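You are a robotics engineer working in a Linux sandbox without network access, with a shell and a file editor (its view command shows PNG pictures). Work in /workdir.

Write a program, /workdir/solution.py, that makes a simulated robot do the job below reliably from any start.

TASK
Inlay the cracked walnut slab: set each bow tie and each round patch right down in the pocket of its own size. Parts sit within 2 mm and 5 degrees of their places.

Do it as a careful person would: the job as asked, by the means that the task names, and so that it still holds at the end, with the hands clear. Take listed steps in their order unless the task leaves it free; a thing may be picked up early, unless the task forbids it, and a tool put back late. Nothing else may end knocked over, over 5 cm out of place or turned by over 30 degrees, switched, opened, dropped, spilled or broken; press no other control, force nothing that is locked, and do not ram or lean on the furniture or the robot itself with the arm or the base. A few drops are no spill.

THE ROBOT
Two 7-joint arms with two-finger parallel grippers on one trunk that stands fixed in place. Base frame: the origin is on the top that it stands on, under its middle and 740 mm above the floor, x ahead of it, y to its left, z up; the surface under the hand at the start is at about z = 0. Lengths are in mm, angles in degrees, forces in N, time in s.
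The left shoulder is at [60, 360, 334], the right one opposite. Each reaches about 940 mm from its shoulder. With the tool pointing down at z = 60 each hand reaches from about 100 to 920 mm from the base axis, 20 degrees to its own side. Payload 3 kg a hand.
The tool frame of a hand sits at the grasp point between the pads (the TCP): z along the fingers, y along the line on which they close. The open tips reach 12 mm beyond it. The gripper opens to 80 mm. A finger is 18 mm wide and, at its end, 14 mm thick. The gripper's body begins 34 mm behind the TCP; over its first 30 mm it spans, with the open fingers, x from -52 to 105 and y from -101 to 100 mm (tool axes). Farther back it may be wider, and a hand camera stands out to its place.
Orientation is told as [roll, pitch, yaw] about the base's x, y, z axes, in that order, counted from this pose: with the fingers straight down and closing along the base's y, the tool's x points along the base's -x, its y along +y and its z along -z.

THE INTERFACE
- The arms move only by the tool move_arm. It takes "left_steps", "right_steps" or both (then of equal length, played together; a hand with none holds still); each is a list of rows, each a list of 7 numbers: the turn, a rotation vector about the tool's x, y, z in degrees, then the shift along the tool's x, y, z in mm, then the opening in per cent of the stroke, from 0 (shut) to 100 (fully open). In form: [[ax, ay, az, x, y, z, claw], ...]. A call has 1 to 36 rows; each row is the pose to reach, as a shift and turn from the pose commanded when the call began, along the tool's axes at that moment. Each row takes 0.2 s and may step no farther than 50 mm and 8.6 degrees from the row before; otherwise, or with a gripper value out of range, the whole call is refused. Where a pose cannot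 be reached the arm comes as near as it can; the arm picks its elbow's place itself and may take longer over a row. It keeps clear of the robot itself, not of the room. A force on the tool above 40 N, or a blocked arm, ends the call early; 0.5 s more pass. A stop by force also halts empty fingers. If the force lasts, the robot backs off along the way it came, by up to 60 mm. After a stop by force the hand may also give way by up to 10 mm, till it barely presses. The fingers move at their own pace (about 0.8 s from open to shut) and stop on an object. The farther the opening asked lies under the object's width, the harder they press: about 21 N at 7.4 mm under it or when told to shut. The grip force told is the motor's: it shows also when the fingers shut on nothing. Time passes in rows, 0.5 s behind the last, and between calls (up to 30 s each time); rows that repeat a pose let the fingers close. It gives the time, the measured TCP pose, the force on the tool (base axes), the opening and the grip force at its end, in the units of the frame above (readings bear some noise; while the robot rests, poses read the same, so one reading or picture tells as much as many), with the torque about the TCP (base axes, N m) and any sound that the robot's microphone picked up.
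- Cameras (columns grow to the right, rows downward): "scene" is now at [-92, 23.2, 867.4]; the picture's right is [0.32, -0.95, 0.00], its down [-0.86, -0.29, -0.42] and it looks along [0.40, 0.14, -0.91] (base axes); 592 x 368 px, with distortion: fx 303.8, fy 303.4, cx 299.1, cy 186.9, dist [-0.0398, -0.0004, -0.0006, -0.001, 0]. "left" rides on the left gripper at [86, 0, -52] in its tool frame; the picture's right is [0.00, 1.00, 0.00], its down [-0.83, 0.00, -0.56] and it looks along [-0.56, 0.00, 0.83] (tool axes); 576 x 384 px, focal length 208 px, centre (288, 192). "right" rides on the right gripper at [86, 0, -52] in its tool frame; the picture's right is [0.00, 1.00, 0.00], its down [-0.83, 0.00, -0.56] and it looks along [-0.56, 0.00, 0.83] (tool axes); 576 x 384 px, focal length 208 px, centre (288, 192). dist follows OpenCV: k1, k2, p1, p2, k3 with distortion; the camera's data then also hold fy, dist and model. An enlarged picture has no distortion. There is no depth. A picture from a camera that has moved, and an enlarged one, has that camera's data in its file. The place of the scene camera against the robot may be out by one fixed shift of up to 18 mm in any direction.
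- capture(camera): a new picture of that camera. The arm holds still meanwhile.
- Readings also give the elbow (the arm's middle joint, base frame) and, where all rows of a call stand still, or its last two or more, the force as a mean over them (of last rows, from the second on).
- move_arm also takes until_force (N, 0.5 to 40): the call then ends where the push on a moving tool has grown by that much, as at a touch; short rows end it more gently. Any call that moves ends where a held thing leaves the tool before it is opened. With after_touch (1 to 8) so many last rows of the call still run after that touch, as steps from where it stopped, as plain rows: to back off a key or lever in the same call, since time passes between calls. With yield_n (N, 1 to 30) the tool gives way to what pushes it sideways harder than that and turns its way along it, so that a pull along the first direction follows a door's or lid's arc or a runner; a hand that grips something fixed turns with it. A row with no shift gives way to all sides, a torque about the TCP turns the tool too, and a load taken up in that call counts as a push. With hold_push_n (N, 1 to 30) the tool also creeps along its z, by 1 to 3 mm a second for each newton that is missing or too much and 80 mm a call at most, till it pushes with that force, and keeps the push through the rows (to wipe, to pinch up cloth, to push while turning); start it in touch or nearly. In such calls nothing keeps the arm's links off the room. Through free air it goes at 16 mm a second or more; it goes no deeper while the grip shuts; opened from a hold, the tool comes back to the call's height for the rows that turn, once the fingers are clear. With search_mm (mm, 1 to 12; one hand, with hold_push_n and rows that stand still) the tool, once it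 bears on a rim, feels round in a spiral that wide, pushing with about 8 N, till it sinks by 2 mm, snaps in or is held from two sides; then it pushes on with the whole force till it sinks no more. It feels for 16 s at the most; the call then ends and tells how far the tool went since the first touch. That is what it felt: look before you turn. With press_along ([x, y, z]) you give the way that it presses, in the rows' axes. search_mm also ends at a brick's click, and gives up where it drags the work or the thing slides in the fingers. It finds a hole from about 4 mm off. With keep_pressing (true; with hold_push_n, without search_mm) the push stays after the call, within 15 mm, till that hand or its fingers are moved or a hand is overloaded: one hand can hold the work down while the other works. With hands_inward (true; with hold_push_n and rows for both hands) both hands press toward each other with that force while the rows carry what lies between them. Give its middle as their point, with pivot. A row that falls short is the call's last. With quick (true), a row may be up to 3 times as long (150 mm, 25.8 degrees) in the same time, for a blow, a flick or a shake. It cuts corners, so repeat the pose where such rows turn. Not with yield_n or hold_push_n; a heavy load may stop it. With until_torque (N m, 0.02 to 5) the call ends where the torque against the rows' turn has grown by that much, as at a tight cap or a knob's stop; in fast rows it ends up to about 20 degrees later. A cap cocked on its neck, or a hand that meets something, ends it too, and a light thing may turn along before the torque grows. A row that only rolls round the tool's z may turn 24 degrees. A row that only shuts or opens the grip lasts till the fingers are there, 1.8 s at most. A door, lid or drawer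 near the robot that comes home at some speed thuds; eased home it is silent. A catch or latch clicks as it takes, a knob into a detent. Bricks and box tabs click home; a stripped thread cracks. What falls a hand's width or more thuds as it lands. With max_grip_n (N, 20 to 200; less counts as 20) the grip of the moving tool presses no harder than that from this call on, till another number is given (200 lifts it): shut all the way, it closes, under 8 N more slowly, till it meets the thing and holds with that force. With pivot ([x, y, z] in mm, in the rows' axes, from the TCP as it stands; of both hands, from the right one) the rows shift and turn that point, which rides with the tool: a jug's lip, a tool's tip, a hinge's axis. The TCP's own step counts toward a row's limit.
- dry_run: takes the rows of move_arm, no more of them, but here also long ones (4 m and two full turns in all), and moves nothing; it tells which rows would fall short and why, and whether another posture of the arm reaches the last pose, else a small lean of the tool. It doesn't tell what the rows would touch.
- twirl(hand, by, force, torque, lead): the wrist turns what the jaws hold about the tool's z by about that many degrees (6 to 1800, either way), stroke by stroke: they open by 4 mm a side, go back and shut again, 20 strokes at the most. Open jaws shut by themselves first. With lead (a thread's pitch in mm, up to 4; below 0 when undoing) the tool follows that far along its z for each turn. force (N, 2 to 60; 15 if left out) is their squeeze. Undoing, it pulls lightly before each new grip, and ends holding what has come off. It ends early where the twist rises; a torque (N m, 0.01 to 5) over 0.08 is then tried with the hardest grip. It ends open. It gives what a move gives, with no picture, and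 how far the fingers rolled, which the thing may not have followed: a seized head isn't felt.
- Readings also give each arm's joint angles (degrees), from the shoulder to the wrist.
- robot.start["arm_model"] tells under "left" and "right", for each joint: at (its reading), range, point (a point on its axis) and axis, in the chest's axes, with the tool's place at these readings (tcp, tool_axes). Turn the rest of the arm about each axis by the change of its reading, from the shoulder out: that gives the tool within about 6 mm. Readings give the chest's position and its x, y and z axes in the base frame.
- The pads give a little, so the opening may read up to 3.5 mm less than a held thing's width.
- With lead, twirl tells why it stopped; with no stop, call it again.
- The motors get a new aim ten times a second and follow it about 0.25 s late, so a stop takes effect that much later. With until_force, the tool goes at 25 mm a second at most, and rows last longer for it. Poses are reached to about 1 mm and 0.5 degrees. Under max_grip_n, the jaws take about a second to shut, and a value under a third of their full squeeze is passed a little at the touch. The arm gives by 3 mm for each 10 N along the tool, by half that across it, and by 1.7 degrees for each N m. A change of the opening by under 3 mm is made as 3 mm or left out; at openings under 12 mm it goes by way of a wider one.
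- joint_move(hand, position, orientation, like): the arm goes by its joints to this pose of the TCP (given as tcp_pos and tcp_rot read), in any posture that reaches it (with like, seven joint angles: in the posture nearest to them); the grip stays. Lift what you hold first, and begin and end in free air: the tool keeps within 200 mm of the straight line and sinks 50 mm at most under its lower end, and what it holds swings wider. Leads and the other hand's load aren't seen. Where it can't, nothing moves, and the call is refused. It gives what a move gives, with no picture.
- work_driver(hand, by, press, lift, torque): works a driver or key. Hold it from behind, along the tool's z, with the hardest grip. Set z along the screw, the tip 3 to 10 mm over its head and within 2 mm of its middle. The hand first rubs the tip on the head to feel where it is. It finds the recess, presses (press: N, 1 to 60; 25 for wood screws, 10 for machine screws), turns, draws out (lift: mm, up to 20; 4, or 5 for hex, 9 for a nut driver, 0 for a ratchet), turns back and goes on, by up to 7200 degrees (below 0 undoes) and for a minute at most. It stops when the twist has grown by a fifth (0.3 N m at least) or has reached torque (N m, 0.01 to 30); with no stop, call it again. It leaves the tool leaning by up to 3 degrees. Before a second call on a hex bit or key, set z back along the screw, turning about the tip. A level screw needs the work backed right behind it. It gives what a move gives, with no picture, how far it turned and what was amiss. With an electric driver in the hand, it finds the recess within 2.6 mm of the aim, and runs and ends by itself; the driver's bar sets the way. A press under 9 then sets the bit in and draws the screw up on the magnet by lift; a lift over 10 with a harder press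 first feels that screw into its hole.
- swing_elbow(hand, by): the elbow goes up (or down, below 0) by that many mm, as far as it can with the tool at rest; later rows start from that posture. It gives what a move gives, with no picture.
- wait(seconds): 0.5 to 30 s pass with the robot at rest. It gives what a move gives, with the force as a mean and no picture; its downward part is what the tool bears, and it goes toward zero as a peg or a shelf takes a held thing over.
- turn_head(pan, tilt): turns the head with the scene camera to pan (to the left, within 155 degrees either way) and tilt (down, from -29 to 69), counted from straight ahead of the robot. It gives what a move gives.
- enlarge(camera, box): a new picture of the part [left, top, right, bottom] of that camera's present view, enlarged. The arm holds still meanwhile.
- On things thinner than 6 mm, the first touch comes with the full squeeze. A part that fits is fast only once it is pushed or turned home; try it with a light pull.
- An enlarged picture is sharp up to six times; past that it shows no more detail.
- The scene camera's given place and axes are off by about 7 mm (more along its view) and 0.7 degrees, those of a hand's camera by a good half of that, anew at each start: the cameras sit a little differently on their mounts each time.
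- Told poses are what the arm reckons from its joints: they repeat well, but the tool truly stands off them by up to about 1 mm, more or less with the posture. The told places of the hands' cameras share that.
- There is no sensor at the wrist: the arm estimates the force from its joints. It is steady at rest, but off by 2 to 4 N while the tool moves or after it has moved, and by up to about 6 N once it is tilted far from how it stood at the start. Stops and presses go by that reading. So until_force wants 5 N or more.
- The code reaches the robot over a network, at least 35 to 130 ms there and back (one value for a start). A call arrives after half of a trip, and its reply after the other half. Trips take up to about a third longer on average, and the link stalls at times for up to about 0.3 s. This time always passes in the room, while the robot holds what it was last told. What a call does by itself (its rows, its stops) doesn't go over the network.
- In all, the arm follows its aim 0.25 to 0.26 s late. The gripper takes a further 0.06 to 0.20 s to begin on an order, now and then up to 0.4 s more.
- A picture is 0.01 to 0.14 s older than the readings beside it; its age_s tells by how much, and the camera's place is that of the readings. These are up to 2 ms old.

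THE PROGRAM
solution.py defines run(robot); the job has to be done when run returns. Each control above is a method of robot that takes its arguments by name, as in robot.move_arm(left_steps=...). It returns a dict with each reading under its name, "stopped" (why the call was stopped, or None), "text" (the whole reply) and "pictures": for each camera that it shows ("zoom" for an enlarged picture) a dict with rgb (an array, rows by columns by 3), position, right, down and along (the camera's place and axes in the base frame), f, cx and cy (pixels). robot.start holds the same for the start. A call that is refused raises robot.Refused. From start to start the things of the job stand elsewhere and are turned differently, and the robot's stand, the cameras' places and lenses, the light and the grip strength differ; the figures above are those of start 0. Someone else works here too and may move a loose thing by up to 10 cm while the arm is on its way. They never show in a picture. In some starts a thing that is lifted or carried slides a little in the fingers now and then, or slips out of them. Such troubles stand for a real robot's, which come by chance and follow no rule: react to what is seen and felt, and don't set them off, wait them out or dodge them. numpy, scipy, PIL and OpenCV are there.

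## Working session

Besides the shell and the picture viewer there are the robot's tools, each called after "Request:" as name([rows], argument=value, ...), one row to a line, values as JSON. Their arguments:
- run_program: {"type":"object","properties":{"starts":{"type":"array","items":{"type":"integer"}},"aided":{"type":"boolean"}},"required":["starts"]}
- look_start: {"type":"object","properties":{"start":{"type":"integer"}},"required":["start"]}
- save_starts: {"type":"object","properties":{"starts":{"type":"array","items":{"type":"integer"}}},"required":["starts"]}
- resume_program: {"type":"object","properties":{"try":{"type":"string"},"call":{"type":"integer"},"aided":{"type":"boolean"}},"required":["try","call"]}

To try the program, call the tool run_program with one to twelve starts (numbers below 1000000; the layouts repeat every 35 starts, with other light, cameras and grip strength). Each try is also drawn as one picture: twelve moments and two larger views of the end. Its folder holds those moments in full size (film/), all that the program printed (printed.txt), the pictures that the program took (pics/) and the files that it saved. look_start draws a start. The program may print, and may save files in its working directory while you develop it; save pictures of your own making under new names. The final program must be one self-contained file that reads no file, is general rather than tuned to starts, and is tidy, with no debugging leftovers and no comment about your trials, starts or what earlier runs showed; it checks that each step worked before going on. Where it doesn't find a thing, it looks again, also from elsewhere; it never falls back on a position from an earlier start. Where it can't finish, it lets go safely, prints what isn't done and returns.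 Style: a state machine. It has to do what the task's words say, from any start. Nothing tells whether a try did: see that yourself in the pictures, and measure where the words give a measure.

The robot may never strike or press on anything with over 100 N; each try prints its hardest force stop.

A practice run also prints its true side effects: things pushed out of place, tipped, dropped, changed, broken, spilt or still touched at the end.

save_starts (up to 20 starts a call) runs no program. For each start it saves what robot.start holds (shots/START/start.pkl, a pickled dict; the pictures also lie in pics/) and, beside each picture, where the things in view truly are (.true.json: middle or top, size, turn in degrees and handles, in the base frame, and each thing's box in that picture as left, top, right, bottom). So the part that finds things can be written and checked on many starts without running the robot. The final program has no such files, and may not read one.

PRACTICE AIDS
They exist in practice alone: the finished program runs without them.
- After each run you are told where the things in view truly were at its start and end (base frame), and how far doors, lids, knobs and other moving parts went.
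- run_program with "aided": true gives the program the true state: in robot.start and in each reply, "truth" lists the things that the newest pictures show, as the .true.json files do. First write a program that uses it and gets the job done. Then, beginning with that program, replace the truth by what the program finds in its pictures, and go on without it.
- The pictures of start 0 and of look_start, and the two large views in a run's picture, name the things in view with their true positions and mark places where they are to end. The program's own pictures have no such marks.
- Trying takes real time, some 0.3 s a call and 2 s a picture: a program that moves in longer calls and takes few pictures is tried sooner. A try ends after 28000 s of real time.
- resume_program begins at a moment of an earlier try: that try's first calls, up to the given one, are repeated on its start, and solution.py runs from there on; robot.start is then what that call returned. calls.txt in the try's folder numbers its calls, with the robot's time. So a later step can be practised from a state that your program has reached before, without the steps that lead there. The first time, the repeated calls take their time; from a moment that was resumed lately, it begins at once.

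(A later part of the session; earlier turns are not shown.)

```bash
cd /workdir; wc -l src/*; cat src/a_head.py src/g_job.py
```

```text
  114 src/a_head.py
  298 src/b_vision.py
  126 src/c_kin.py
  111 src/d_arm.py
  289 src/e_find.py
  403 src/f_room.py
  597 src/g_job.py
 1938 total
"""Inlay the cracked walnut slab: seat every bow tie and round patch in its pocket.

Lengths are in mm, angles in degrees, forces in N.  Poses are 4 x 4 matrices in
the base frame; a part's own frame sits at its middle, with x along a bow tie.
"""
from dataclasses import dataclass
from enum import Enum, auto
from functools import lru_cache
from itertools import compress, islice, product

import cv2
import numpy as np
from scipy.ndimage import gaussian_filter1d
from scipy.optimize import least_squares, minimize
from scipy.sparse.csgraph import dijkstra
from scipy.spatial.transform import Rotation

# The kit, in the order of the leaflet: (form, length or diameter).
KIT = [("tie", 96), ("tie", 84), ("tie", 72), ("tie", 72), ("tie", 60), ("tie", 60),
       ("tie", 48), ("tie", 48), ("round", 35), ("round", 30), ("round", 25),
       ("round", 20), ("round", 20)]
KINDS = list(dict.fromkeys(KIT))
FORMS = ("tie", "round")
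THICK = 21.0                     # of every part
CHAMFER = 1.0
TIE_END, TIE_WAIST = 0.38, 0.16  # widths as shares of the length
POCKET_PLAY = 0.15               # on each side
POCKET_DEPTH = 10.0
SLAB_TOP = 39.0
SLAB_SIZE = (470.0, 266.0)
LEAFLET_SIZE = (420.0, 193.0, 265.0)
WORK_AREA = (390.0, 630.0)       # the bench, beyond and to each side of the slab's middle
SIDE = {"left": 1, "right": -1}


# ------------------------------------------------------------------ poses

def frame(position=(0, 0, 0), axes=None):
    pose = np.eye(4)
    pose[:3, 3] = position
    if axes is not None:
        pose[:3, :3] = axes
    return pose


def turn(vector):
    """The rotation matrix of a rotation vector."""
    return Rotation.from_rotvec(np.array(vector, float), degrees=True).as_matrix()


def turn_of(axes):
    """The rotation vector of a rotation matrix."""
    return Rotation.from_matrix(axes).as_rotvec(degrees=True)


def upright(position, yaw=0.0):
    return frame(position, turn([0, 0, yaw]))


def step(six):
    """The pose change of a shift and a rotation vector."""
    return frame(six[:3], turn(six[3:]))


def moved(pose, shift):
    return frame(pose[:3, 3] + shift, pose[:3, :3])


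def turned(pose, centre, angle):
    """A pose turned about the vertical through a point."""
    return upright(centre, angle) @ moved(pose, -centre)


def between(a, b, share):
    spin = turn(share * turn_of(a[:3, :3].T @ b[:3, :3]))
    return frame(a[:3, 3] + share * (b[:3, 3] - a[:3, 3]), a[:3, :3] @ spin)


def apply(pose, points):
    return np.asarray(points, float) @ pose[:3, :3].T + pose[:3, 3]


def yaw_of(pose):
    return np.degrees(np.arctan2(pose[1, 0], pose[0, 0]))


def tilt_of(pose):
    """How far the pose's z stands off the vertical, either way up."""
    return np.degrees(np.arccos(min(1.0, abs(pose[2, 2]))))


def apart(a, b):
    """The level distance between two poses."""
    return np.linalg.norm(a[:2, 3] - b[:2, 3])


def wrap(angle, period=360.0):
    return (angle + period / 2) % period - period / 2


def unit(v):
    return v / np.maximum(np.linalg.norm(v, axis=-1, keepdims=True), 1e-12)


inv = np.linalg.inv
UP = np.array([0.0, 0.0, 1.0])
FINGERS_DOWN = np.diag([-1.0, 1.0, -1.0])


def hand_pose(position, yaw=0.0, pitch=0.0, roll=0.0):
    axes = Rotation.from_euler("xyz", [roll, pitch, yaw], degrees=True).as_matrix()
    return frame(position, axes @ FINGERS_DOWN)


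# ------------------------------------------------------------------ the job

class State(Enum):
    RISE = auto()
    FIND_SLAB = auto()
    MAP_POCKETS = auto()
    CALIBRATE = auto()
    SURVEY = auto()
    CHOOSE = auto()
    EXAMINE = auto()
    CHECK_SLAB = auto()
    APPROACH = auto()
    PICK = auto()
    SET_DOWN = auto()
    RECOVER = auto()
    CARRY = auto()
    AIM = auto()
    INSERT = auto()
    PRESS = auto()
    INSPECT = auto()
    FINISH = auto()


MOST_FAILURES = 8  # for one pocket in one round
MOST_SURVEYS = 4   # for one missing part
MOST_ROUNDS = 3    # over all the pockets
MOST_STATES = 700


def area(low, high, z):
    return [[x, y, z] for x in (low[0], high[0]) for y in (low[1], high[1])]


def name_of(kind):
    return f"{kind[1]} mm " + ("bow tie" if kind[0] == "tie" else "round patch")


class Job:
    """The state machine.  Each state's method does its step and names the next state."""

    def __init__(self, robot):
        self.arms = [Arm(robot, name) for name in SIDE]
        self.room = Room(self.arms)
        self.arm = self.arms[0]  # the one at work
        self.pocket = None       # the one being filled
        self.part = None         # the one meant for it
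        self.way = None          # the Reach to that part
        self.taker = None        # the arm and holds for seating it, if it needs a new grip first
        self.in_hand = None      # the held part's pose in the tool's frame
        self.goal = None         # the tool's pose with that part seated
        self.dismissed = []      # strays that were examined in vain
        self.slab_in_doubt = False
        self.surveys = 0
        self.rounds = 0

    def run(self):
        state = State.RISE
        try:
            for _ in range(MOST_STATES):
                if state is State.FINISH:
                    break
                state = getattr(self, state.name.lower())()
        except Exception as error:
            print(f"Stopped in {state.name}: {error!r}")
        self.finish()

    def setback(self, why, state):
        """Count a failure against the pocket in hand and go on to a state that mends it."""
        print(f"{name_of(self.pocket.kind)}: {why}")
        self.pocket.failures += 1
        return state

    # -------------------------------------------------------------- getting about

    def holding(self):
        return self.in_hand is not None and self.arm.width > self.way.hold.width - 6

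    def travel(self, arm, posture):
        """Take an arm to a posture, with the other one parked.  True if it got there."""
        other = self.room.other(arm)
        if posture is not arm.parked and np.abs(other.joints - other.parked).max() > 15:
            self.travel(other, other.parked)
        loaded = arm is self.arm and self.in_hand is not None
        load = Box(self.in_hand, half_size(self.part.kind)) if loaded else None
        for attempt in range(4):
            route = self.room.route(arm, posture, hand_balls(arm.width, load))
            if route is None:
                if attempt or arm.pose[2, 3] > 110:
                    return False
                arm.go(moved(arm.pose, 40 * UP), until_force=15)
                continue
            failed = arm.follow(route, 90 if loaded else 260)
            if failed is None:
                return True
            bumped = arm.stopped
            arm.rest()
            if loaded and not self.holding():
                return False
            self.room.barred.append((arm, failed))
            if bumped:
                arm.go(moved(arm.pose, 25 * UP), until_force=15)
        return False

    def let_go(self):
        """Lower the held part straight down until it bears, and leave it there."""
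        arm, self.in_hand = self.arm, None
        arm.go(moved(arm.pose, (TIP - arm.pose[2, 3]) * UP), 5, until_force=6)
        arm.jaws(min(arm.width + 14, STROKE))
        arm.go(back(arm.pose, STAND_OFF), until_force=15)

    # -------------------------------------------------------------- looking

    def hidden_by(self):
        """What may stand between a camera and a loose part."""
        seated = [Box(p.pose, half_size(p.kind) + 2) for p in self.room.seated()]
        return seated + (self.room.leaflet or [])

    def view_from(self, arm, pose, points=None):
        """A view with the empty hand at a pose, or None if it can't go there."""
        posture = self.room.posture(arm, [pose])[0]
        if posture is None or not self.travel(arm, posture):
            return None
        if arm.opening < STROKE:
            arm.jaws(STROKE)
        return arm.look(points, self.hidden_by())

    def overview(self, arm, shift=(0, 0, 0), enlarged=True):
        """A view of the whole slab from above."""
        slab = self.room.slab
        pose = hand_pose(slab.pose[:3, 3] * [1, 1, 0] + [40, 0, 335] + shift, 0, 22)
        outline = apply(slab.pose, corners(slab.half * [1.04, 0.9, 1])[1::2])
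        return self.view_from(arm, pose, outline if enlarged else None)

    def views_of(self, place, distance, half, count):
        """So many views of a square round a place: one from above, then from all sides."""
        lookouts, views = self.room.lookouts(place, distance), []

        def rank(way):
            along = (way.pose @ CAMERA)[:3, 2]
            new = min((np.linalg.norm(along - v.pose[:3, 2]) for v in views), default=-along[2])
            return way.cost + 30 * (way.arm is not self.arm) - 500 * new
        while lookouts and len(views) < count:
            way = min(lookouts, key=rank)
            lookouts.remove(way)
            view = self.view_from(way.arm, way.pose, area(place - half, place + half, place[2]))
            if view:
                views.append(view)
                self.arm = way.arm
        return views

    def note_parts(self, view, low, high):
        """Bring the lists of loose parts and of strays up to date within an area."""
        room = self.room
        found = find_parts(view, low, high, room.slab)

        def stays(part):
            place = part.pose[:3, 3]
            inside = ((place[:2] > np.add(low, 55)) & (place[:2] < np.subtract(high, 55))).all()
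            shown = inside and view.sees(apply(part.pose, corners(part.box.half))).all()
            there = part.examined and view.sample(view.stuff(part.kind[0]), place[None, None]) > 0.5
            return (there or not shown) and all(apart(part.pose, new.pose) > 15 for new in found)
        room.parts = [p for p in room.parts if stays(p)] + found
        strays = [s for s in room.strays if all(p.box.distance(s.place) > 8 for p in found)]
        strays += find_strays(view, low, high, room.slab, room.seated() + room.parts)
        least = 60 if self.surveys < 3 else 0  # faint ones are mostly the slab's own pale grain
        room.strays = []
        for stray in sorted((s for s in strays if s.size > least), key=lambda s: -s.size):
            noted = [s.place for s in self.dismissed + room.strays if s.form == stray.form]
            if all(np.linalg.norm((stray.place - place)[:2]) > 30 for place in noted):
                room.strays.append(stray)

    def doubt(self, part):
        """Count a loose part as a stray, since it can't be what it was taken for."""
        self.room.parts.remove(part)
        self.room.strays.insert(0, Stray(part.kind[0], part.pose[:3, 3]))

    def missing(self, form):
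        """The kinds of a form of which a part is neither seated nor known to lie anywhere."""
        known = [p.kind for p in self.room.seated() + self.room.parts]
        return [k for k in KINDS if k[0] == form and known.count(k) < KIT.count(k)]

    # -------------------------------------------------------------- learning the scene

    def rise(self):
        for arm in self.arms:
            arm.go(moved(arm.pose, max(TALL + 70 - arm.pose[2, 3], 0) * UP), 45)
        for arm in self.arms:
            self.travel(arm, arm.parked)
        return State.FIND_SLAB

    def find_slab(self):
        for x, y, pitch in ((380, 200, 25), (430, 100, 30), (370, 280, 10)):
            views = []
            for arm in self.arms:
                view = self.view_from(arm, hand_pose([x, arm.side * y, TALL + 50], 0, pitch))
                if view:
                    arm.cast = arm.cast + view.balance()
                    views.append(view)
            self.room.slab = find_slab(views)
            if self.room.slab:
                return State.MAP_POCKETS
        print("The slab is not in sight.")
        return State.FINISH

    def map_pockets(self):
        room = self.room
        for shift, arm in product(((0, 0, 0), (30, 50, 0), (-20, -50, 0)), self.arms[::-1]):
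            view = self.overview(arm, shift)
            found = find_pockets(view, room.slab) if view else []
            if len(found) > len(room.pockets):
                room.pockets = sorted(found, key=lambda p: KINDS.index(p.kind))
            if len(room.pockets) == len(KIT):
                break
        if len(room.pockets) < 4:
            print("The pockets are not in sight.")
            return State.FINISH
        return State.CALIBRATE

    def calibrate(self):
        """Find how each camera sits on its hand, from the pockets seen from several sides."""
        slab, pockets = self.room.slab, self.room.pockets
        x, y = slab.pose[:2, 3]
        stations = ((-80, 0, 30), (0, -65, 22), (0, 0, 5), (0, 65, 22), (80, 0, 30))
        for arm in self.arms[::-1]:
            views = [self.overview(arm)]
            middle = np.array([x - 20, np.clip(arm.side * 10, y - 110, y + 110), SLAB_TOP])
            for distance in (250, 330):
                for aside, yaw, pitch in stations:
                    target = middle + [0, aside, 0]
                    shown = area(target - [80, 130, 0], target + [120, 130, 0], SLAB_TOP)
                    views.append(self.view_from(arm, facing(target, distance, yaw, pitch), shown))
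                views = list(filter(None, views))
                for _ in range(2):
                    sightings = [find_pockets(view, slab) for view in views]
                    arm.mount, places, misfit = calibrate(views, sightings, pockets)
                    for view in views:
                        view.pose = view.told @ arm.mount
                    for pocket, place in zip(pockets, places):
                        pocket.pose = frame(place, pocket.pose[:3, :3])
                if misfit < 0.4 and sum(len(s) > 2 for s in sightings) >= 5:
                    break
            else:
                print(f"The {arm.name} camera's views don't agree.")
                return State.FINISH
            self.room.slab = find_slab(views[:1]) or slab
        return State.SURVEY

    def survey(self):
        """Look over the whole bench, each time from other places."""
        room = self.room
        x, y = room.slab.pose[:2, 3]
        ahead, aside = ((0, 0), (40, 90), (-10, -90), (80, 30))[self.surveys % 4]
        self.surveys += 1
        middle = self.arms[int(y > 0)]
        strips = [(middle, y - 250, y + 250), (self.arms[0], y + 130, y + WORK_AREA[1]),
                  (self.arms[1], y - WORK_AREA[1], y - 130)]
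        for arm, y0, y1 in sorted(strips, key=lambda strip: strip[0] is not middle):
            for hand_x, pitch, x0, x1 in ((x + 100, 12, 260, x + 330), (350, 30, -20, 380)):
                pose = hand_pose([hand_x + ahead, (y0 + y1) / 2 + aside, TALL + 40], 0, pitch)
                view = self.view_from(arm, pose, area((x0, y0), (x1, y1), 0))
< truncated lines 384-396 >
...""
        room = self.room
        views = self.views_of(room.strays[0].place, 240, 80, 4)
        stray, known = room.strays.pop(0), room.seated() + room.parts
        kinds = self.missing(stray.form)
        part = len(views) > 1 and find_any_pose(views, kinds, stray.place, room.slab, known)
        if not part:
            self.dismissed.append(stray)
            return State.CHOOSE
        for pocket in room.pockets:
            home = apart(pocket.pose, part.pose) < 4 and tilt_of(part.pose) < 15
            if home and pocket.kind == part.kind and pocket.presses < 2:
                for way, _ in room.seatings(pocket, part):
                    if self.travel(way.arm, way.posture) and way.arm.go(moved(way.pose, 30 * UP)):
                        self.arm, self.pocket, self.part = way.arm, pocket, part
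                        return State.PRESS
        room.parts.append(part)
        return State.CHOOSE

    def check_slab(self):
        """Find the slab and its pockets anew, and see whether anything lies on it."""
        room, self.slab_in_doubt = self.room, False
        view = self.overview(self.arm, enlarged=False)
        slab = view and find_slab([view])
        if slab and apart(slab.pose, room.slab.pose) > 6:
            spin = wrap(yaw_of(slab.pose) - yaw_of(room.slab.pose), 180)
            slab.pose = upright(slab.pose[:3, 3], yaw_of(room.slab.pose) + spin)
            for pocket in room.pockets:
                pocket.pose = slab.pose @ inv(room.slab.pose) @ pocket.pose
            room.slab = slab
        view = self.overview(self.arm)
        if view:
            for seen, pocket in product(find_pockets(view, room.slab), room.pockets):
                if seen.kind == pocket.kind and apart(seen.pose, pocket.pose) < 22:
                    pocket.pose = seen.pose
            outline = apply(room.slab.pose, corners(room.slab.half))[:, :2]
            self.note_parts(view, outline.min(0), outline.max(0))
        return State.CHOOSE

    # -------------------------------------------------------------- fetching a part

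    def choose(self):
        """Take the next empty pocket, and decide which arm fetches which part for it."""
        room = self.room
        if self.slab_in_doubt:
            return State.CHECK_SLAB
        seated = [part.kind for part in room.seated()]
        for part in [p for p in room.parts if seated.count(p.kind) == KIT.count(p.kind)]:
            self.doubt(part)
        room.strays = [stray for stray in room.strays if self.missing(stray.form)]
        if room.strays:
            return State.EXAMINE
        empty = [p for p in room.pockets if not p.filled and p.failures < MOST_FAILURES]
        if not empty:
            return State.INSPECT
        self.pocket = empty[0]
        parts = [p for p in room.parts if p.kind == self.pocket.kind]
        if not parts and self.surveys < MOST_SURVEYS:
            return State.SURVEY
        self.way, self.taker = self.plan(parts)
        if not self.way:
            self.pocket.failures, self.surveys = MOST_FAILURES, 1
            return self.setback("out of reach" if parts else "not found", State.CHOOSE)
        self.arm, self.part = self.way.arm, self.way.part
        return State.APPROACH

    def plan(self, parts):
        """The best way to grip one of some parts, and the taker if that grip can't seat it."""
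        room = self.room
        on_slab = [p for p in parts if room.on_slab(p.pose[:3, 3])]
        for group in (on_slab, parts):
            best, takers = None, {}
            for part in group:
                for insertion, holds in room.seatings(self.pocket, part):
                    takers.setdefault(part, (insertion.arm, holds))
                    later = insertion.cost + 15 * (insertion.arm is not self.arm)
                    if not is_tipped(part) and (not best or best.cost > later + holds[0].cost):
                        best = cheapest([best, room.grasp(insertion.arm, part, holds, later)])
            if best:
                return best, None
            best = cheapest(room.grasp(arm, part, all_holds(part))
                            for arm, part in product(self.arms, takers))
            if best:
                return best, takers[best.part]
        return None, None

    def approach(self):
        """Hover over the part and make sure that it still lies there."""
        arm, way, part = self.arm, self.way, self.part
        if not self.travel(arm, way.posture):
            self.room.failed.append(way)
            return self.setback("no way to it", State.CHOOSE)
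        arm.jaws(way.opening)
        view = arm.look(apply(part.pose, corners(part.box.half + 12)), self.hidden_by())
        fit = fit_part(view, part, reach=6)
        if fit.seen < 0.2:
            return State.PICK
        if fit.agree < (0.3 if part.examined else 0.5):
            self.room.failed.append(way)
            return self.setback("no longer where it was", State.RECOVER)
        before, part.pose = part.pose, fit.pose
        if apart(before, part.pose) > 4:
            return self.setback("has shifted", State.CHOOSE)
        way.pose, way.start = (part.pose @ inv(before) @ pose for pose in (way.pose, way.start))
        return State.PICK

    def pick(self):
        arm, way, part = self.arm, self.way, self.part
        if arm.go(between(way.start, way.pose, 0.4), until_force=10):
            arm.go(way.pose, until_force=10)
        if arm.miss(way.pose) > 3:
            arm.go(way.start)
            self.room.failed += [way, way]
            return self.setback("the fingers don't get round it", State.CHOOSE)
        arm.jaws(0)
        if abs(arm.width - way.hold.width) > 5:
            arm.jaws(way.opening)
            arm.go(way.start)
            self.room.failed.append(way)
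            return self.setback("no grip on it", State.RECOVER)
        self.in_hand = squared(inv(arm.pose) @ part.pose, part.kind)
        self.room.parts.remove(part)
        arm.go(way.start, 15)
        seen = self.holding() and self.measure_in_hand()
        if not self.holding():
            return self.slipped()
        return State.CARRY if seen and not self.taker else State.SET_DOWN

    def slipped(self):
        self.part.pose, self.in_hand = self.arm.pose @ self.in_hand, None
        return self.setback("slipped out of the fingers", State.RECOVER)

    def measure_in_hand(self):
        """See how the part sits between the fingers.  True if it was seen well."""
        arm, kind = self.arm, self.part.kind
        view = arm.look(apply(arm.pose @ self.in_hand, corners(half_size(kind) + 9)))
        mask = view.stuff(kind[0])
        slack = [3, 2, 3, 3, 6, 3 if kind[0] == "tie" else 0]
        for lean, reach in ((0, 4), (0, 9), (-15, 6), (15, 6)):
            guess = arm.pose @ step([0, 0, 0, 0, lean, 0]) @ self.in_hand
            fit = fit_shape(view, mask, part_shape(kind), guess, slack, reach)
            if fit.seen > 0.25 and fit.agree > 0.65:
                self.in_hand = inv(arm.pose) @ fit.pose
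                return True
        return False

    def set_down(self):
        """Put the held part on a free spot of the bench, to be gripped anew."""
        room, arm, part, grip = self.room, self.arm, self.part, self.way.hold
        part.pose = arm.pose @ self.in_hand
        taker = self.taker or (arm, seating_holds(part.kind))
        ways = (room.resting_places(arm, part, self.in_hand, grip, *taker)
                or room.resting_places(arm, part, self.in_hand, grip, arm, fetching_holds(part.kind)))
        for way in ways[:6]:
            if self.travel(arm, way.posture):
                break
            if not self.holding():
                return self.slipped()
        else:
            self.let_go()
            return self.setback("no better place to put it down", State.RECOVER)
        rest = way.pose @ self.in_hand
        seen = self.measure_in_hand()
        down = rest @ inv(self.in_hand)
        if self.holding() and arm.go(moved(down, 12 * UP), until_force=10):
            arm.go(moved(down, -4 * UP), 3, until_force=6)
        arm.rest()
        if not self.holding():
            return self.slipped()
        self.in_hand = None
        arm.jaws(min(grip.width + 16, STROKE))
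        arm.go(back(arm.pose, 20))
        arm.go(way.start)
        if seen or self.taker:
            room.parts.append(lying(part.kind, rest))
        else:
            room.strays.append(Stray(part.kind[0], rest[:3, 3]))
        self.pocket.failures += 1
        return State.CHOOSE

    def recover(self):
        """The part isn't where it should be: look round the place where it last was."""
        room, part = self.room, self.part
        place = part.pose[:3, 3] * [1, 1, 0]
        place[2] = THICK / 2 + SLAB_TOP * room.on_slab(place)
        self.dismissed = []
        view = next(iter(self.views_of(place, 320, 180, 1)), None)
        mistaken = part in room.parts
        if mistaken:
            room.parts.remove(part)
        if view:
            self.note_parts(view, place[:2] - 180, place[:2] + 180)
        for twin in [p for p in room.parts if mistaken and apart(p.pose, part.pose) < 5]:
            self.doubt(twin)
        return State.CHOOSE

    # -------------------------------------------------------------- seating it

    def carry(self):
        way = self.room.insertion(self.arm, self.pocket, self.part, self.in_hand,
                                  self.way.hold.width)
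        if way is None:
            return self.setback("this grip doesn't reach the pocket", State.SET_DOWN)
        if self.travel(self.arm, way.posture):
            return State.AIM
        if not self.holding():
            return self.slipped()
        self.room.failed.append(way)
        return self.setback("no way to the pocket", State.SET_DOWN)

    def aim(self):
        """See the held part and its pocket from the same place."""
        arm, pocket, kind = self.arm, self.pocket, self.pocket.kind
        seen = self.measure_in_hand()
        if not seen:
            arm.rest()
        if not self.holding():
            return self.slipped()
        tips = apply(inv(self.in_hand), hand_balls(arm.width)[:, :3])[:, 2].min() + THICK / 2
        if not seen or tips < 6:
            return self.setback("sits badly in the fingers", State.SET_DOWN)
        held = arm.pose @ self.in_hand
        view = arm.look(apply(pocket.pose, corners(half_size(kind) * [1, 1, 0] + [9, 9, 0])),
                        [Box(held, half_size(kind) + 1), *self.hidden_by()])
        fit = fit_pocket(view, kind, pocket.pose)
        if fit.seen < 0.25 or fit.agree < 0.7:
            self.slab_in_doubt = True
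            return self.setback("its pocket is not in sight", State.SET_DOWN)
        pocket.pose = upright([*fit.pose[:2, 3], SLAB_TOP], yaw_of(fit.pose))
        spin = yaw_of(held) - yaw_of(pocket.pose)
        if kind[0] == "tie":
            spin -= wrap(spin, 180)
        self.goal = pocket.seat @ upright([0, 0, 0], spin) @ inv(self.in_hand)
        return State.INSERT

    def insert(self):
        """Lower the part until it touches, and work it in if it bears on the pocket's rim.

        A round patch is twisted rather than slid about, which would tip it between the pads.
        """
        arm, goal, form = self.arm, self.goal, self.part.kind[0]
        along_sight = unit(goal[:3, 0] * [1, 1, 0])  # where the camera's measure is least sure

        def over_goal(height):
            return (self.holding() and apart(arm.pose, goal) < 4
                    and arm.pose[2, 3] - goal[2, 3] < height)

        def on_rim():
            return over_goal(15) and not over_goal(5)
        arm.go(moved(goal, 30 * UP))
        for aside in (0, -1.1, 1.1) if form == "round" else (0,):
            aim = moved(goal, aside * along_sight)
            if arm.go(moved(aim, 17 * UP)):
                arm.go(moved(aim, -3 * UP), 4, until_force=7)
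            if on_rim() and form == "round":
                arm.twist(8, self.pocket.pose[:3, 3])
            elif on_rim():
                arm.push(11, search_mm=3.5)
            if not on_rim():
                break
        arm.rest()
        if over_goal(5.5):
            self.part.pose, self.in_hand, self.pocket.presses = self.pocket.seat, None, 0
            arm.jaws(arm.width + 10)
            arm.go(moved(arm.pose, 26 * UP), 13)
            return State.PRESS
        if self.holding():
            arm.go(moved(arm.pose, 30 * UP), 10)
        if not self.holding():
            return self.slipped()
        again = State.SET_DOWN if self.pocket.failures % 3 == 2 else State.CARRY
        return self.setback("didn't go in", again)

    def press(self):
        """Press the part home with the shut fingertips, and feel how high it stands."""
        room, arm, pocket = self.room, self.arm, self.pocket
        pocket.presses += 1
        arm.jaws(0)
        tips = apply(frame(axes=arm.pose[:3, :3]), hand_balls(0)[:, :3])
        lowest = tips[tips[:, 2] < tips[:, 2].min() + 2].mean(0)
        touch = frame(pocket.seat[:3, 3] + THICK / 2 * UP - lowest, arm.pose[:3, :3])
        arm.go(moved(touch, -8 * UP), 2, until_force=8)
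        felt = bool(arm.stopped)
        if felt:
            arm.push(13)
        proud = arm.pose[2, 3] - touch[2, 3]
        arm.go(moved(arm.pose, 32 * UP))
        if not felt or abs(proud) > 1.8:
            return self.setback(f"stands {proud:.1f} mm off its seat", State.RECOVER)
        pocket.filled, self.surveys, room.failed, room.barred = True, 1, [], []
        return State.CHOOSE

    # -------------------------------------------------------------- the end

    def inspect(self):
        """Look over the slab, and go round again if a pocket is still empty."""
        room = self.room
        self.rounds += 1
        view = self.overview(self.arm, enlarged=False)
        for pocket in room.pockets if view else []:
            top = [[[x * pocket.kind[1], 0, THICK / 2] for x in (-0.3, -0.2, 0.2, 0.3)]]
            if view.sample(view.stuff(pocket.kind[0]), apply(pocket.seat, top)).mean() < 0.4:
                pocket.filled = False
        if all(p.filled for p in room.pockets) or self.rounds == MOST_ROUNDS:
            return State.FINISH
        for pocket in room.pockets:
            pocket.failures = pocket.presses = 0
        self.dismissed, self.surveys, room.failed, room.barred = [], self.rounds, [], []
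        return State.SURVEY

    def finish(self):
        """Let go of anything still held, clear the hands away, and say what isn't done."""
        if self.in_hand is not None:
            self.let_go()
        for arm in self.arms:
            if arm.pose[2, 3] < TALL:
                self.travel(arm, arm.parked)
        left = list(KIT)
        for part in self.room.seated():
            left.remove(part.kind)
        print("Not seated: " + ", ".join(map(name_of, left)) if left else "All parts are seated.")


def run(robot):
    Job(robot).run()
```

```bash
cd /workdir; cat src/b_vision.py src/d_arm.py
```

```text
# ------------------------------------------------------------------ shapes

def rim(kind, inset):
    """The outline of a kind, drawn in by an inset, as convex polygons."""
    form, size = kind
    if form == "round":
        a = np.linspace(0, 2 * np.pi, 72, endpoint=False)
        return [np.c_[np.cos(a), np.sin(a)] * (size / 2 - inset)]
    slope = TIE_END - TIE_WAIST
    end, waist = size / 2 - inset, TIE_WAIST * size / 2 - inset * np.hypot(1, slope)
    wide = waist + slope * end
    half = np.array([[0, -waist], [end, -wide], [end, wide], [0, waist]])
    return [half, -half]


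def layers(kind, levels):
    """Convex pieces made of outlines at (height, inset) levels."""
    rings = [[np.c_[p, np.full(len(p), z)] for p in rim(kind, inset)] for z, inset in levels]
    return [np.vstack(piece) for piece in zip(*rings)]


@lru_cache(None)
def part_shape(kind):
    h = THICK / 2
    return layers(kind, [(-h, CHAMFER), (CHAMFER - h, 0), (h - CHAMFER, 0), (h, CHAMFER)])


@lru_cache(None)
def layers_coarse(kind):
    """A part's shape with fewer corners, drawn in by the half pixel that drawing it adds."""
    pieces = layers(kind, [(z * (THICK / 2 - 0.5), 0.5) for z in (-1, 1)])
    return [piece[::3 if kind[0] == "round" else 1] for piece in pieces]


@lru_cache(None)
def pocket_shape(kind):
    return layers(kind, [(0, -POCKET_PLAY)])


def half_size(kind):
    form, size = kind
    return np.array([size, size * TIE_END if form == "tie" else size, THICK]) / 2


def corners(half):
    return np.array([[x, y, z] for x in (-1, 1) for y in (-1, 1) for z in (-1, 1)]) * half


@dataclass(eq=False)
class Box:
    pose: np.ndarray
    half: np.ndarray

    def distance(self, points):
        out = np.abs(apply(inv(self.pose), points)) - self.half
        return np.linalg.norm(np.maximum(out, 0), axis=-1) + np.minimum(out.max(-1), 0)

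    def blocks(self, eye, points):
        """Whether the box lies between an eye and each point."""
        local = inv(self.pose)
        start = apply(local, eye)
        way = apply(local, points) - start + 1e-9
        a, b = (-self.half - start) / way, (self.half - start) / way
        enter, leave = np.minimum(a, b).max(-1), np.maximum(a, b).min(-1)
        return (enter < leave) & (enter < 1) & (leave > 0)


class Drum(Box):
    """An upright cylinder."""

    def distance(self, points):
        x, y, z = np.moveaxis(apply(inv(self.pose), points), -1, 0)
        return super().distance(apply(self.pose, np.stack([np.hypot(x, y), 0 * y, z], -1)))


def hand_boxes(tool, width):
    """What hides things from a hand's own camera: its fingers and its body."""
    boxes = [Box(tool @ frame([0, 0, -64]), np.array([24, 105, 31]))]
    for s in (-1, 1):
        boxes.append(Box(tool @ frame([0, s * (width / 2 + 9), 0]), np.array([11, 8.5, 14])))
        boxes.append(Box(tool @ frame([0, s * (width / 2 + 19), -22]), np.array([13, 15, 13])))
    return boxes


# ------------------------------------------------------------------ pictures

BLEED = 0.7  # how many pixels a colour spreads past its edge


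class View:
    """A picture, the pose of its camera, and the things known to stand in its way."""

    def __init__(self, picture, mount, cast, blockers):
        axes = np.stack([picture[k] for k in ("right", "down", "along")], 1)
        self.told = frame(picture["position"], Rotation.from_matrix(axes).as_matrix())
        self.pose = self.told @ mount
        self.f = picture["f"]
        self.centre = np.array([picture["cx"], picture["cy"]]) - 0.5
        self.rgb = picture["rgb"].astype(np.float32)
        self.size = np.array(self.rgb.shape[1::-1])
        self.blockers = list(blockers)
        log = np.log(cv2.GaussianBlur(self.rgb, (0, 0), 0.8) + 4)
        self.hue = -np.diff(log, axis=-1) - np.float32(cast)  # log red/green, log green/blue
        self.light = log[..., 1]

    def balance(self):
        """Make the dark bench grey, and give the change of hue that this took."""
        cast = np.median(self.hue[self.light < np.percentile(self.light, 30)], 0)
        self.hue -= cast
        return cast

    def project(self, points, pose=None):
        local = apply(inv(self.pose if pose is None else pose), points)
        return local[..., :2] / np.maximum(local[..., 2:], 1e-3) * self.f + self.centre

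    def pixels_per_mm(self, point):
        return self.f / max(apply(inv(self.pose), point)[2], 1.0)

    def sees(self, points, border=3):
        uv = self.project(points)
        seen = ((uv >= border) & (uv < self.size - border)).all(-1)
        for box in self.blockers:
            seen &= ~box.blocks(self.pose[:3, 3], points)
        return seen

    def sample(self, image, points):
        uv = self.project(points).astype(np.float32)
        return cv2.remap(np.float32(image), uv[..., 0], uv[..., 1], cv2.INTER_LINEAR)

    def stuff(self, form):
        """How much each pixel looks like maple (for a tie) or red wood (for a round)."""
        red, yellow = self.hue[..., 0], self.hue[..., 1]
        if form == "round":
            return ramp(red - 0.5 * np.maximum(yellow, 0), 0.19, 0.27)
        maple = (ramp(yellow, 0.05, 0.11) * ramp(red, -0.07, -0.03)
                 * ramp(0.68 * yellow - red, -0.02, 0.02))
        strength = maple * yellow * np.exp(self.light)  # weak where maple only tints a shadow
        return maple * ramp(strength / (cv2.blur(strength, (7, 7)).max() + 1e-3), 0.1, 0.2)

    def walnut(self):
        red, yellow = self.hue[..., 0], self.hue[..., 1]
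        return ramp(red, 0.06, 0.12) * ramp(red - 0.45 * yellow, -0.02, 0.03)

    def paper(self):
        grey = ramp(-np.abs(self.hue).max(-1), -0.25, -0.15)
        return grey * ramp(self.light - np.percentile(self.light, 15), 0.6, 0.9)


def ramp(x, low, high):
    return np.clip((x - low) / (high - low), 0, 1)


def grid(low, high, z):
    """A level grid of points, 1 mm apart, with x along its columns."""
    x, y = np.meshgrid(np.arange(low[0], high[0]), np.arange(low[1], high[1]))
    return np.stack([x, y, np.full(x.shape, z)], -1).astype(float)


def visible(view, points):
    """Which points of a grid a view shows."""
    coarse = view.sees(points[::4, ::4]).astype(np.uint8)
    return cv2.resize(coarse, points.shape[1::-1], interpolation=cv2.INTER_NEAREST) > 0


@lru_cache(None)
def stencil(kind, yaw):
    """Weights that give 1 on an outline of this kind with nothing round it."""
    half = kind[1] // 2 + 12

    def drawn(inset):
        image = np.zeros((2 * half + 1,) * 2, np.uint8)
        for polygon in rim(kind, inset):
            points = polygon @ turn([0, 0, yaw])[:2, :2].T + half
            cv2.fillConvexPoly(image, np.int32(np.round(points * 16)), 1, shift=4)
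        return image.astype(np.float32)
    inside, around = drawn(1.0), drawn(-4.0) - drawn(-1.0)
    return inside / inside.sum() - around / around.sum()


def find_outlines(plan, low, kinds, least):
    """The outlines of these kinds in a top view, best first: (kind, [x, y], yaw, score)."""
    count, _, boxes, _ = cv2.connectedComponentsWithStats(np.uint8(plan > 0.5))
    marks = np.zeros(plan.shape, np.uint8)
    for x, y, w, h, area in boxes[1:]:
        if area > 100:
            marks[max(y - 6, 0):y + h + 6, max(x - 6, 0):x + w + 6] = 1
    count, _, boxes, _ = cv2.connectedComponentsWithStats(marks)
    found = []
    for x, y, w, h, _ in boxes[1:]:
        patch = np.float32(plan[y:y + h, x:x + w])
        tries = [(k, yaw) for k in kinds if k[1] < np.hypot(w, h)
                 for yaw in (range(-90, 90, 5) if k[0] == "tie" else [0])]
        best, which = np.zeros(patch.shape, np.float32), np.zeros(patch.shape, int)
        for i, (kind, yaw) in enumerate(tries):
            score = cv2.filter2D(patch, -1, stencil(kind, yaw), borderType=cv2.BORDER_CONSTANT)
            which[score > best] = i
            best = np.maximum(best, score)
        while best.max() > least:
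            row, column = np.unravel_index(best.argmax(), best.shape)
            kind, yaw = tries[which[row, column]]
            found.append((kind, np.array(low) + [x + column, y + row], yaw, float(best.max())))
            box = corners(half_size(kind) + 6)[::2, :2] @ turn([0, 0, yaw])[:2, :2].T
            cv2.fillConvexPoly(best, cv2.convexHull(np.int32(box + [column, row])), 0)
    return sorted(found, key=lambda f: -f[3])


def silhouette(view, pieces, pose):
    """Points (in the shape's frame) round a shape's outline in a view, and outward normals."""
    hulls = []
    for piece in pieces:
        uv = view.project(apply(pose, piece))
        order = cv2.convexHull(np.float32(uv), returnPoints=False).ravel()
        order = np.append(order, order[0])
        hulls.append((piece[order], uv[order]))
    points, normals = [], []
    for i, (solid, flat) in enumerate(hulls):
        sides = np.diff(flat, axis=0)
        length = np.linalg.norm(sides, axis=1) + 1e-9
        ends = np.cumsum(length)
        stations = (np.arange(90) + 0.5) / 90 * ends[-1]
        k = np.searchsorted(ends, stations)
        share = 1 - (ends[k] - stations) / length[k]
        point = solid[k] + share[:, None] * (solid[k + 1] - solid[k])
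        uv = view.project(apply(pose, point))
        normal = unit(sides[k] @ [[0, -1], [1, 0]])
        normal *= np.sign(((uv - flat.mean(0)) * normal).sum(1))[:, None]
        for _, other in hulls[:i] + hulls[i + 1:]:
            free = [cv2.pointPolygonTest(np.float32(other), tuple(p), True) < -2 for p in uv]
            point, normal, uv = point[free], normal[free], uv[free]
        points.append(point)
        normals.append(normal)
    return np.vstack(points), np.vstack(normals)


def find_edges(view, mask, uv, normals, reach):
    """Where along each normal (pixels) a mask ends, where the picture's own edge lies next to
    that, and whether the mask clearly ends at all."""
    steps = np.arange(-reach - 6, reach + 6.1, 0.5)
    lines = np.float32(uv[:, None] + normals[:, None] * steps[:, None])

    def along(image):
        return cv2.remap(image, lines[..., 0], lines[..., 1], cv2.INTER_LINEAR,
                         borderMode=cv2.BORDER_REPLICATE)
    fall = -gaussian_filter1d(along(np.float32(mask)), 3.0, axis=1, order=1) * 7.5
    fall[:, np.abs(steps) > reach] = 0
    at = (fall * (1 - 0.4 * np.abs(steps) / reach)).argmax(1)
    rows = np.arange(len(uv))
    rough, clear = steps[at] - BLEED, fall[rows, at] > 0.3
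    change = np.linalg.norm(gaussian_filter1d(along(view.rgb), 1.6, axis=1, order=1), axis=-1)
    a, b, c = change[:, :-2], change[:, 1:-1], change[:, 2:]
    at = (b * (b >= a) * (b >= c) * np.exp(-((steps[1:-1] - rough[:, None]) / 2.1) ** 2)).argmax(1)
    a, b, c = a[rows, at], b[rows, at], c[rows, at]
    return rough, steps[at + 1] + np.clip(0.25 * (c - a) / (2 * b - a - c + 1e-6), -1, 1), clear


@dataclass
class Fit:
    pose: np.ndarray
    scale: float
    seen: float   # the share of the outline that is in view
    agree: float  # the share of that which lies on an edge


def fit_shape(view, mask, pieces, guess, slack, reach=4.0, stretch=1e-4):
    """Fit a shape's outline to the edges of a mask.

    slack holds the expected errors of the guess along and about its own axes, stretch
    that of the size; reach is how far off (mm) the edges may lie at first.
    """
    sigma = np.append(np.maximum(slack, 1e-3), stretch)
    x = np.zeros(7)
    per_mm = view.pixels_per_mm(guess[:3, 3])

    def image_of(x, points):
        return view.project(apply(guess @ step(x[:6]), points * (1 + x[6])))
    for share in (1, 1, 0.6, 0.35, 0.2, 0, 0):
        pose = guess @ step(x[:6])
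        points, normals = silhouette(view, pieces, pose)
        seen = view.sees(apply(pose, points))
        if seen.sum() < 12:
            return Fit(pose, 1.0, 0.0, 0.0)
        points, normals = points[seen], normals[seen]
        span = max(share * reach * per_mm, 0.8 * per_mm, 3.0)
        uv = image_of(x, points)
        rough, fine, clear = find_edges(view, mask, uv, normals, span)
        slope = np.stack([((image_of(x + d, points) - uv) * normals).sum(1) / 1e-3
                          for d in np.eye(7) * 1e-3], 1)
        noise = max(0.3 * share * span, 0.25 * per_mm, 0.6)
        for _ in range(6):
            gone = ((image_of(x, points) - uv) * normals).sum(1)
            finer = (share == 0) & (np.abs(fine - gone) < np.abs(rough - gone) + noise)
            miss = np.where(finer, fine, rough) - gone
            weight = clear / (1 + (miss / noise) ** 2) ** 2 / (1 + share * 3) ** 2
            normal = slope.T @ (slope * weight[:, None]) + np.diag(sigma ** -2.0)
            x = x + np.linalg.solve(normal, slope.T @ (weight * miss) - x / sigma ** 2)
    good = clear & (np.abs(miss) < max(1.1, 0.4 * per_mm))
    return Fit(guess @ step(x[:6]), 1 + x[6], seen.mean(), good.mean())

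# ------------------------------------------------------------------ one arm and its camera

CAMERA = frame([86, 0, -52], np.array([[0, 1, 0], [-0.829, 0, -0.559], [-0.559, 0, 0.829]]).T)
STROKE = 80.0
TWIST = 7.0  # each way, to work a round patch into its pocket


class Arm:
    """Moves one hand, keeps its readings, and takes pictures with its camera."""

    def __init__(self, robot, name):
        self.robot, self.name, self.side = robot, name, SIDE[name]
        self.read(robot.start)
        self.chain = Chain(robot.start["arm_model"][name],
                           np.array(robot.start["chest position"]), self.pose, self.side)
        aside = self.chain.postures(hand_pose([490, self.side * 620, 430], self.side * 30))
        self.parked = aside[self.chain.effort(aside).argmin()]
        self.opening = self.width
        self.mount = np.eye(4)  # the camera's true place against its told one
        self.cast = np.zeros(2)  # the camera's colour cast
        self.lens = robot.start["pictures"][name]

    def read(self, reply):
        def own(key):
            return np.array(reply[f"{self.name}_{key}"], float)
        self.pose = hand_pose(own("tcp_pos"), *own("tcp_rot")[::-1])
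        self.joints, self.width = own("joint angles"), float(own("width"))
        self.force, self.stopped = own("contact_force"), reply.get("stopped")

    def play(self, rows, **options):
        claw = float(np.clip(100 * self.opening / STROKE, 0, 100))
        steps = [[*map(float, row), claw] for row in rows]
        self.read(self.robot.move_arm(**{f"{self.name}_steps": steps}, **options))

    def row_to(self, goal):
        change = inv(self.pose) @ goal
        return np.r_[turn_of(change[:3, :3]), change[:3, 3]]

    def rows_to(self, goal, pace):
        row = self.row_to(goal)
        count = int(max(np.linalg.norm(row[:3]) / 6, np.linalg.norm(row[3:]) / pace)) + 1
        return [row * (k + 1) / count for k in range(count)]

    def go(self, goal, pace=25.0, **options):
        """Move the tool straight to a pose, by pace mm a row.  True if nothing stopped it."""
        while True:
            rows = self.rows_to(goal, pace)
            self.play(rows[:36], **options)
            if self.stopped or len(rows) <= 36:
                return not self.stopped

    def miss(self, goal):
        """How far the tool is off a pose, as the shift of a point 40 mm from the TCP."""
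        return np.linalg.norm(self.row_to(goal) * [0.7, 0.7, 0.7, 1, 1, 1])

    def push(self, force, rows=np.zeros((3, 6)), **options):
        """Press straight down with a force."""
        self.play(rows, hold_push_n=force, press_along=(-self.pose[2, :3]).tolist(), **options)

    def twist(self, force, centre):
        """Press straight down while turning to and fro about the vertical through a point."""
        angles = TWIST * np.array([0.5, 1, 0.5, 0, -0.5, -1, -0.5, 0, 0.5, 1, 0.5, 0])
        self.push(force, [self.row_to(turned(self.pose, centre, angle)) for angle in angles])

    def rest(self):
        self.read(self.robot.wait(seconds=0.6))

    def jaws(self, opening):
        self.opening = opening
        self.play([np.zeros(6)] * 2)

    def swing(self, posture):
        """Go to a posture by the joints.  True if it got there."""
        pose = self.chain.place(posture)[1][0]
        angles = Rotation.from_matrix(pose[:3, :3] @ FINGERS_DOWN).as_euler("xyz", degrees=True)
        try:
            self.read(self.robot.joint_move(hand=self.name, position=pose[:3, 3].tolist(),
                                            orientation=angles.tolist(), like=posture.tolist()))
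        except self.robot.Refused:
            self.stopped = None
            return False
        return not self.stopped

    def follow(self, route, stride):
        """Go through postures in hops of at most stride mm.  Gives the hop that failed, if any."""
        for goal in route:
            line = np.linspace(self.joints, goal, 9)
            length = np.linalg.norm(np.diff(self.chain.place(line)[1][:, :3, 3], axis=0), axis=1).sum()
            hops = int(max(length / stride, np.abs(goal - self.joints).max() / 60)) + 1
            for posture in np.linspace(self.joints, goal, hops + 1)[1:]:
                if not self.swing(posture) or np.abs(self.joints - posture).max() > 25:
                    return posture
        return None

    def look(self, points=None, blockers=()):
        """A view from the hand's camera, enlarged to the given points if there are any."""
        if points is None:
            picture = self.robot.capture(camera=self.name)["pictures"][self.name]
        else:
            local = apply(inv(self.pose @ CAMERA @ self.mount), points)
            uv = (local[:, :2] / np.maximum(local[:, 2:], 10) * self.lens["f"]
                  + [self.lens["cx"], self.lens["cy"]])
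            size = np.array(self.lens["rgb"].shape[1::-1])
            low, high = uv.min(0).clip(0, size), uv.max(0).clip(0, size)
            span = size * np.clip(((high - low) / size).max(), 1 / 6, 1)
            low = ((low + high - span) / 2).clip(0, size - span)
            box = [int(round(v)) for v in (*low, *(low + span))]
            picture = self.robot.enlarge(camera=self.name, box=box)["pictures"]["zoom"]
        return View(picture, self.mount, self.cast, [*hand_boxes(self.pose, self.width), *blockers])
```

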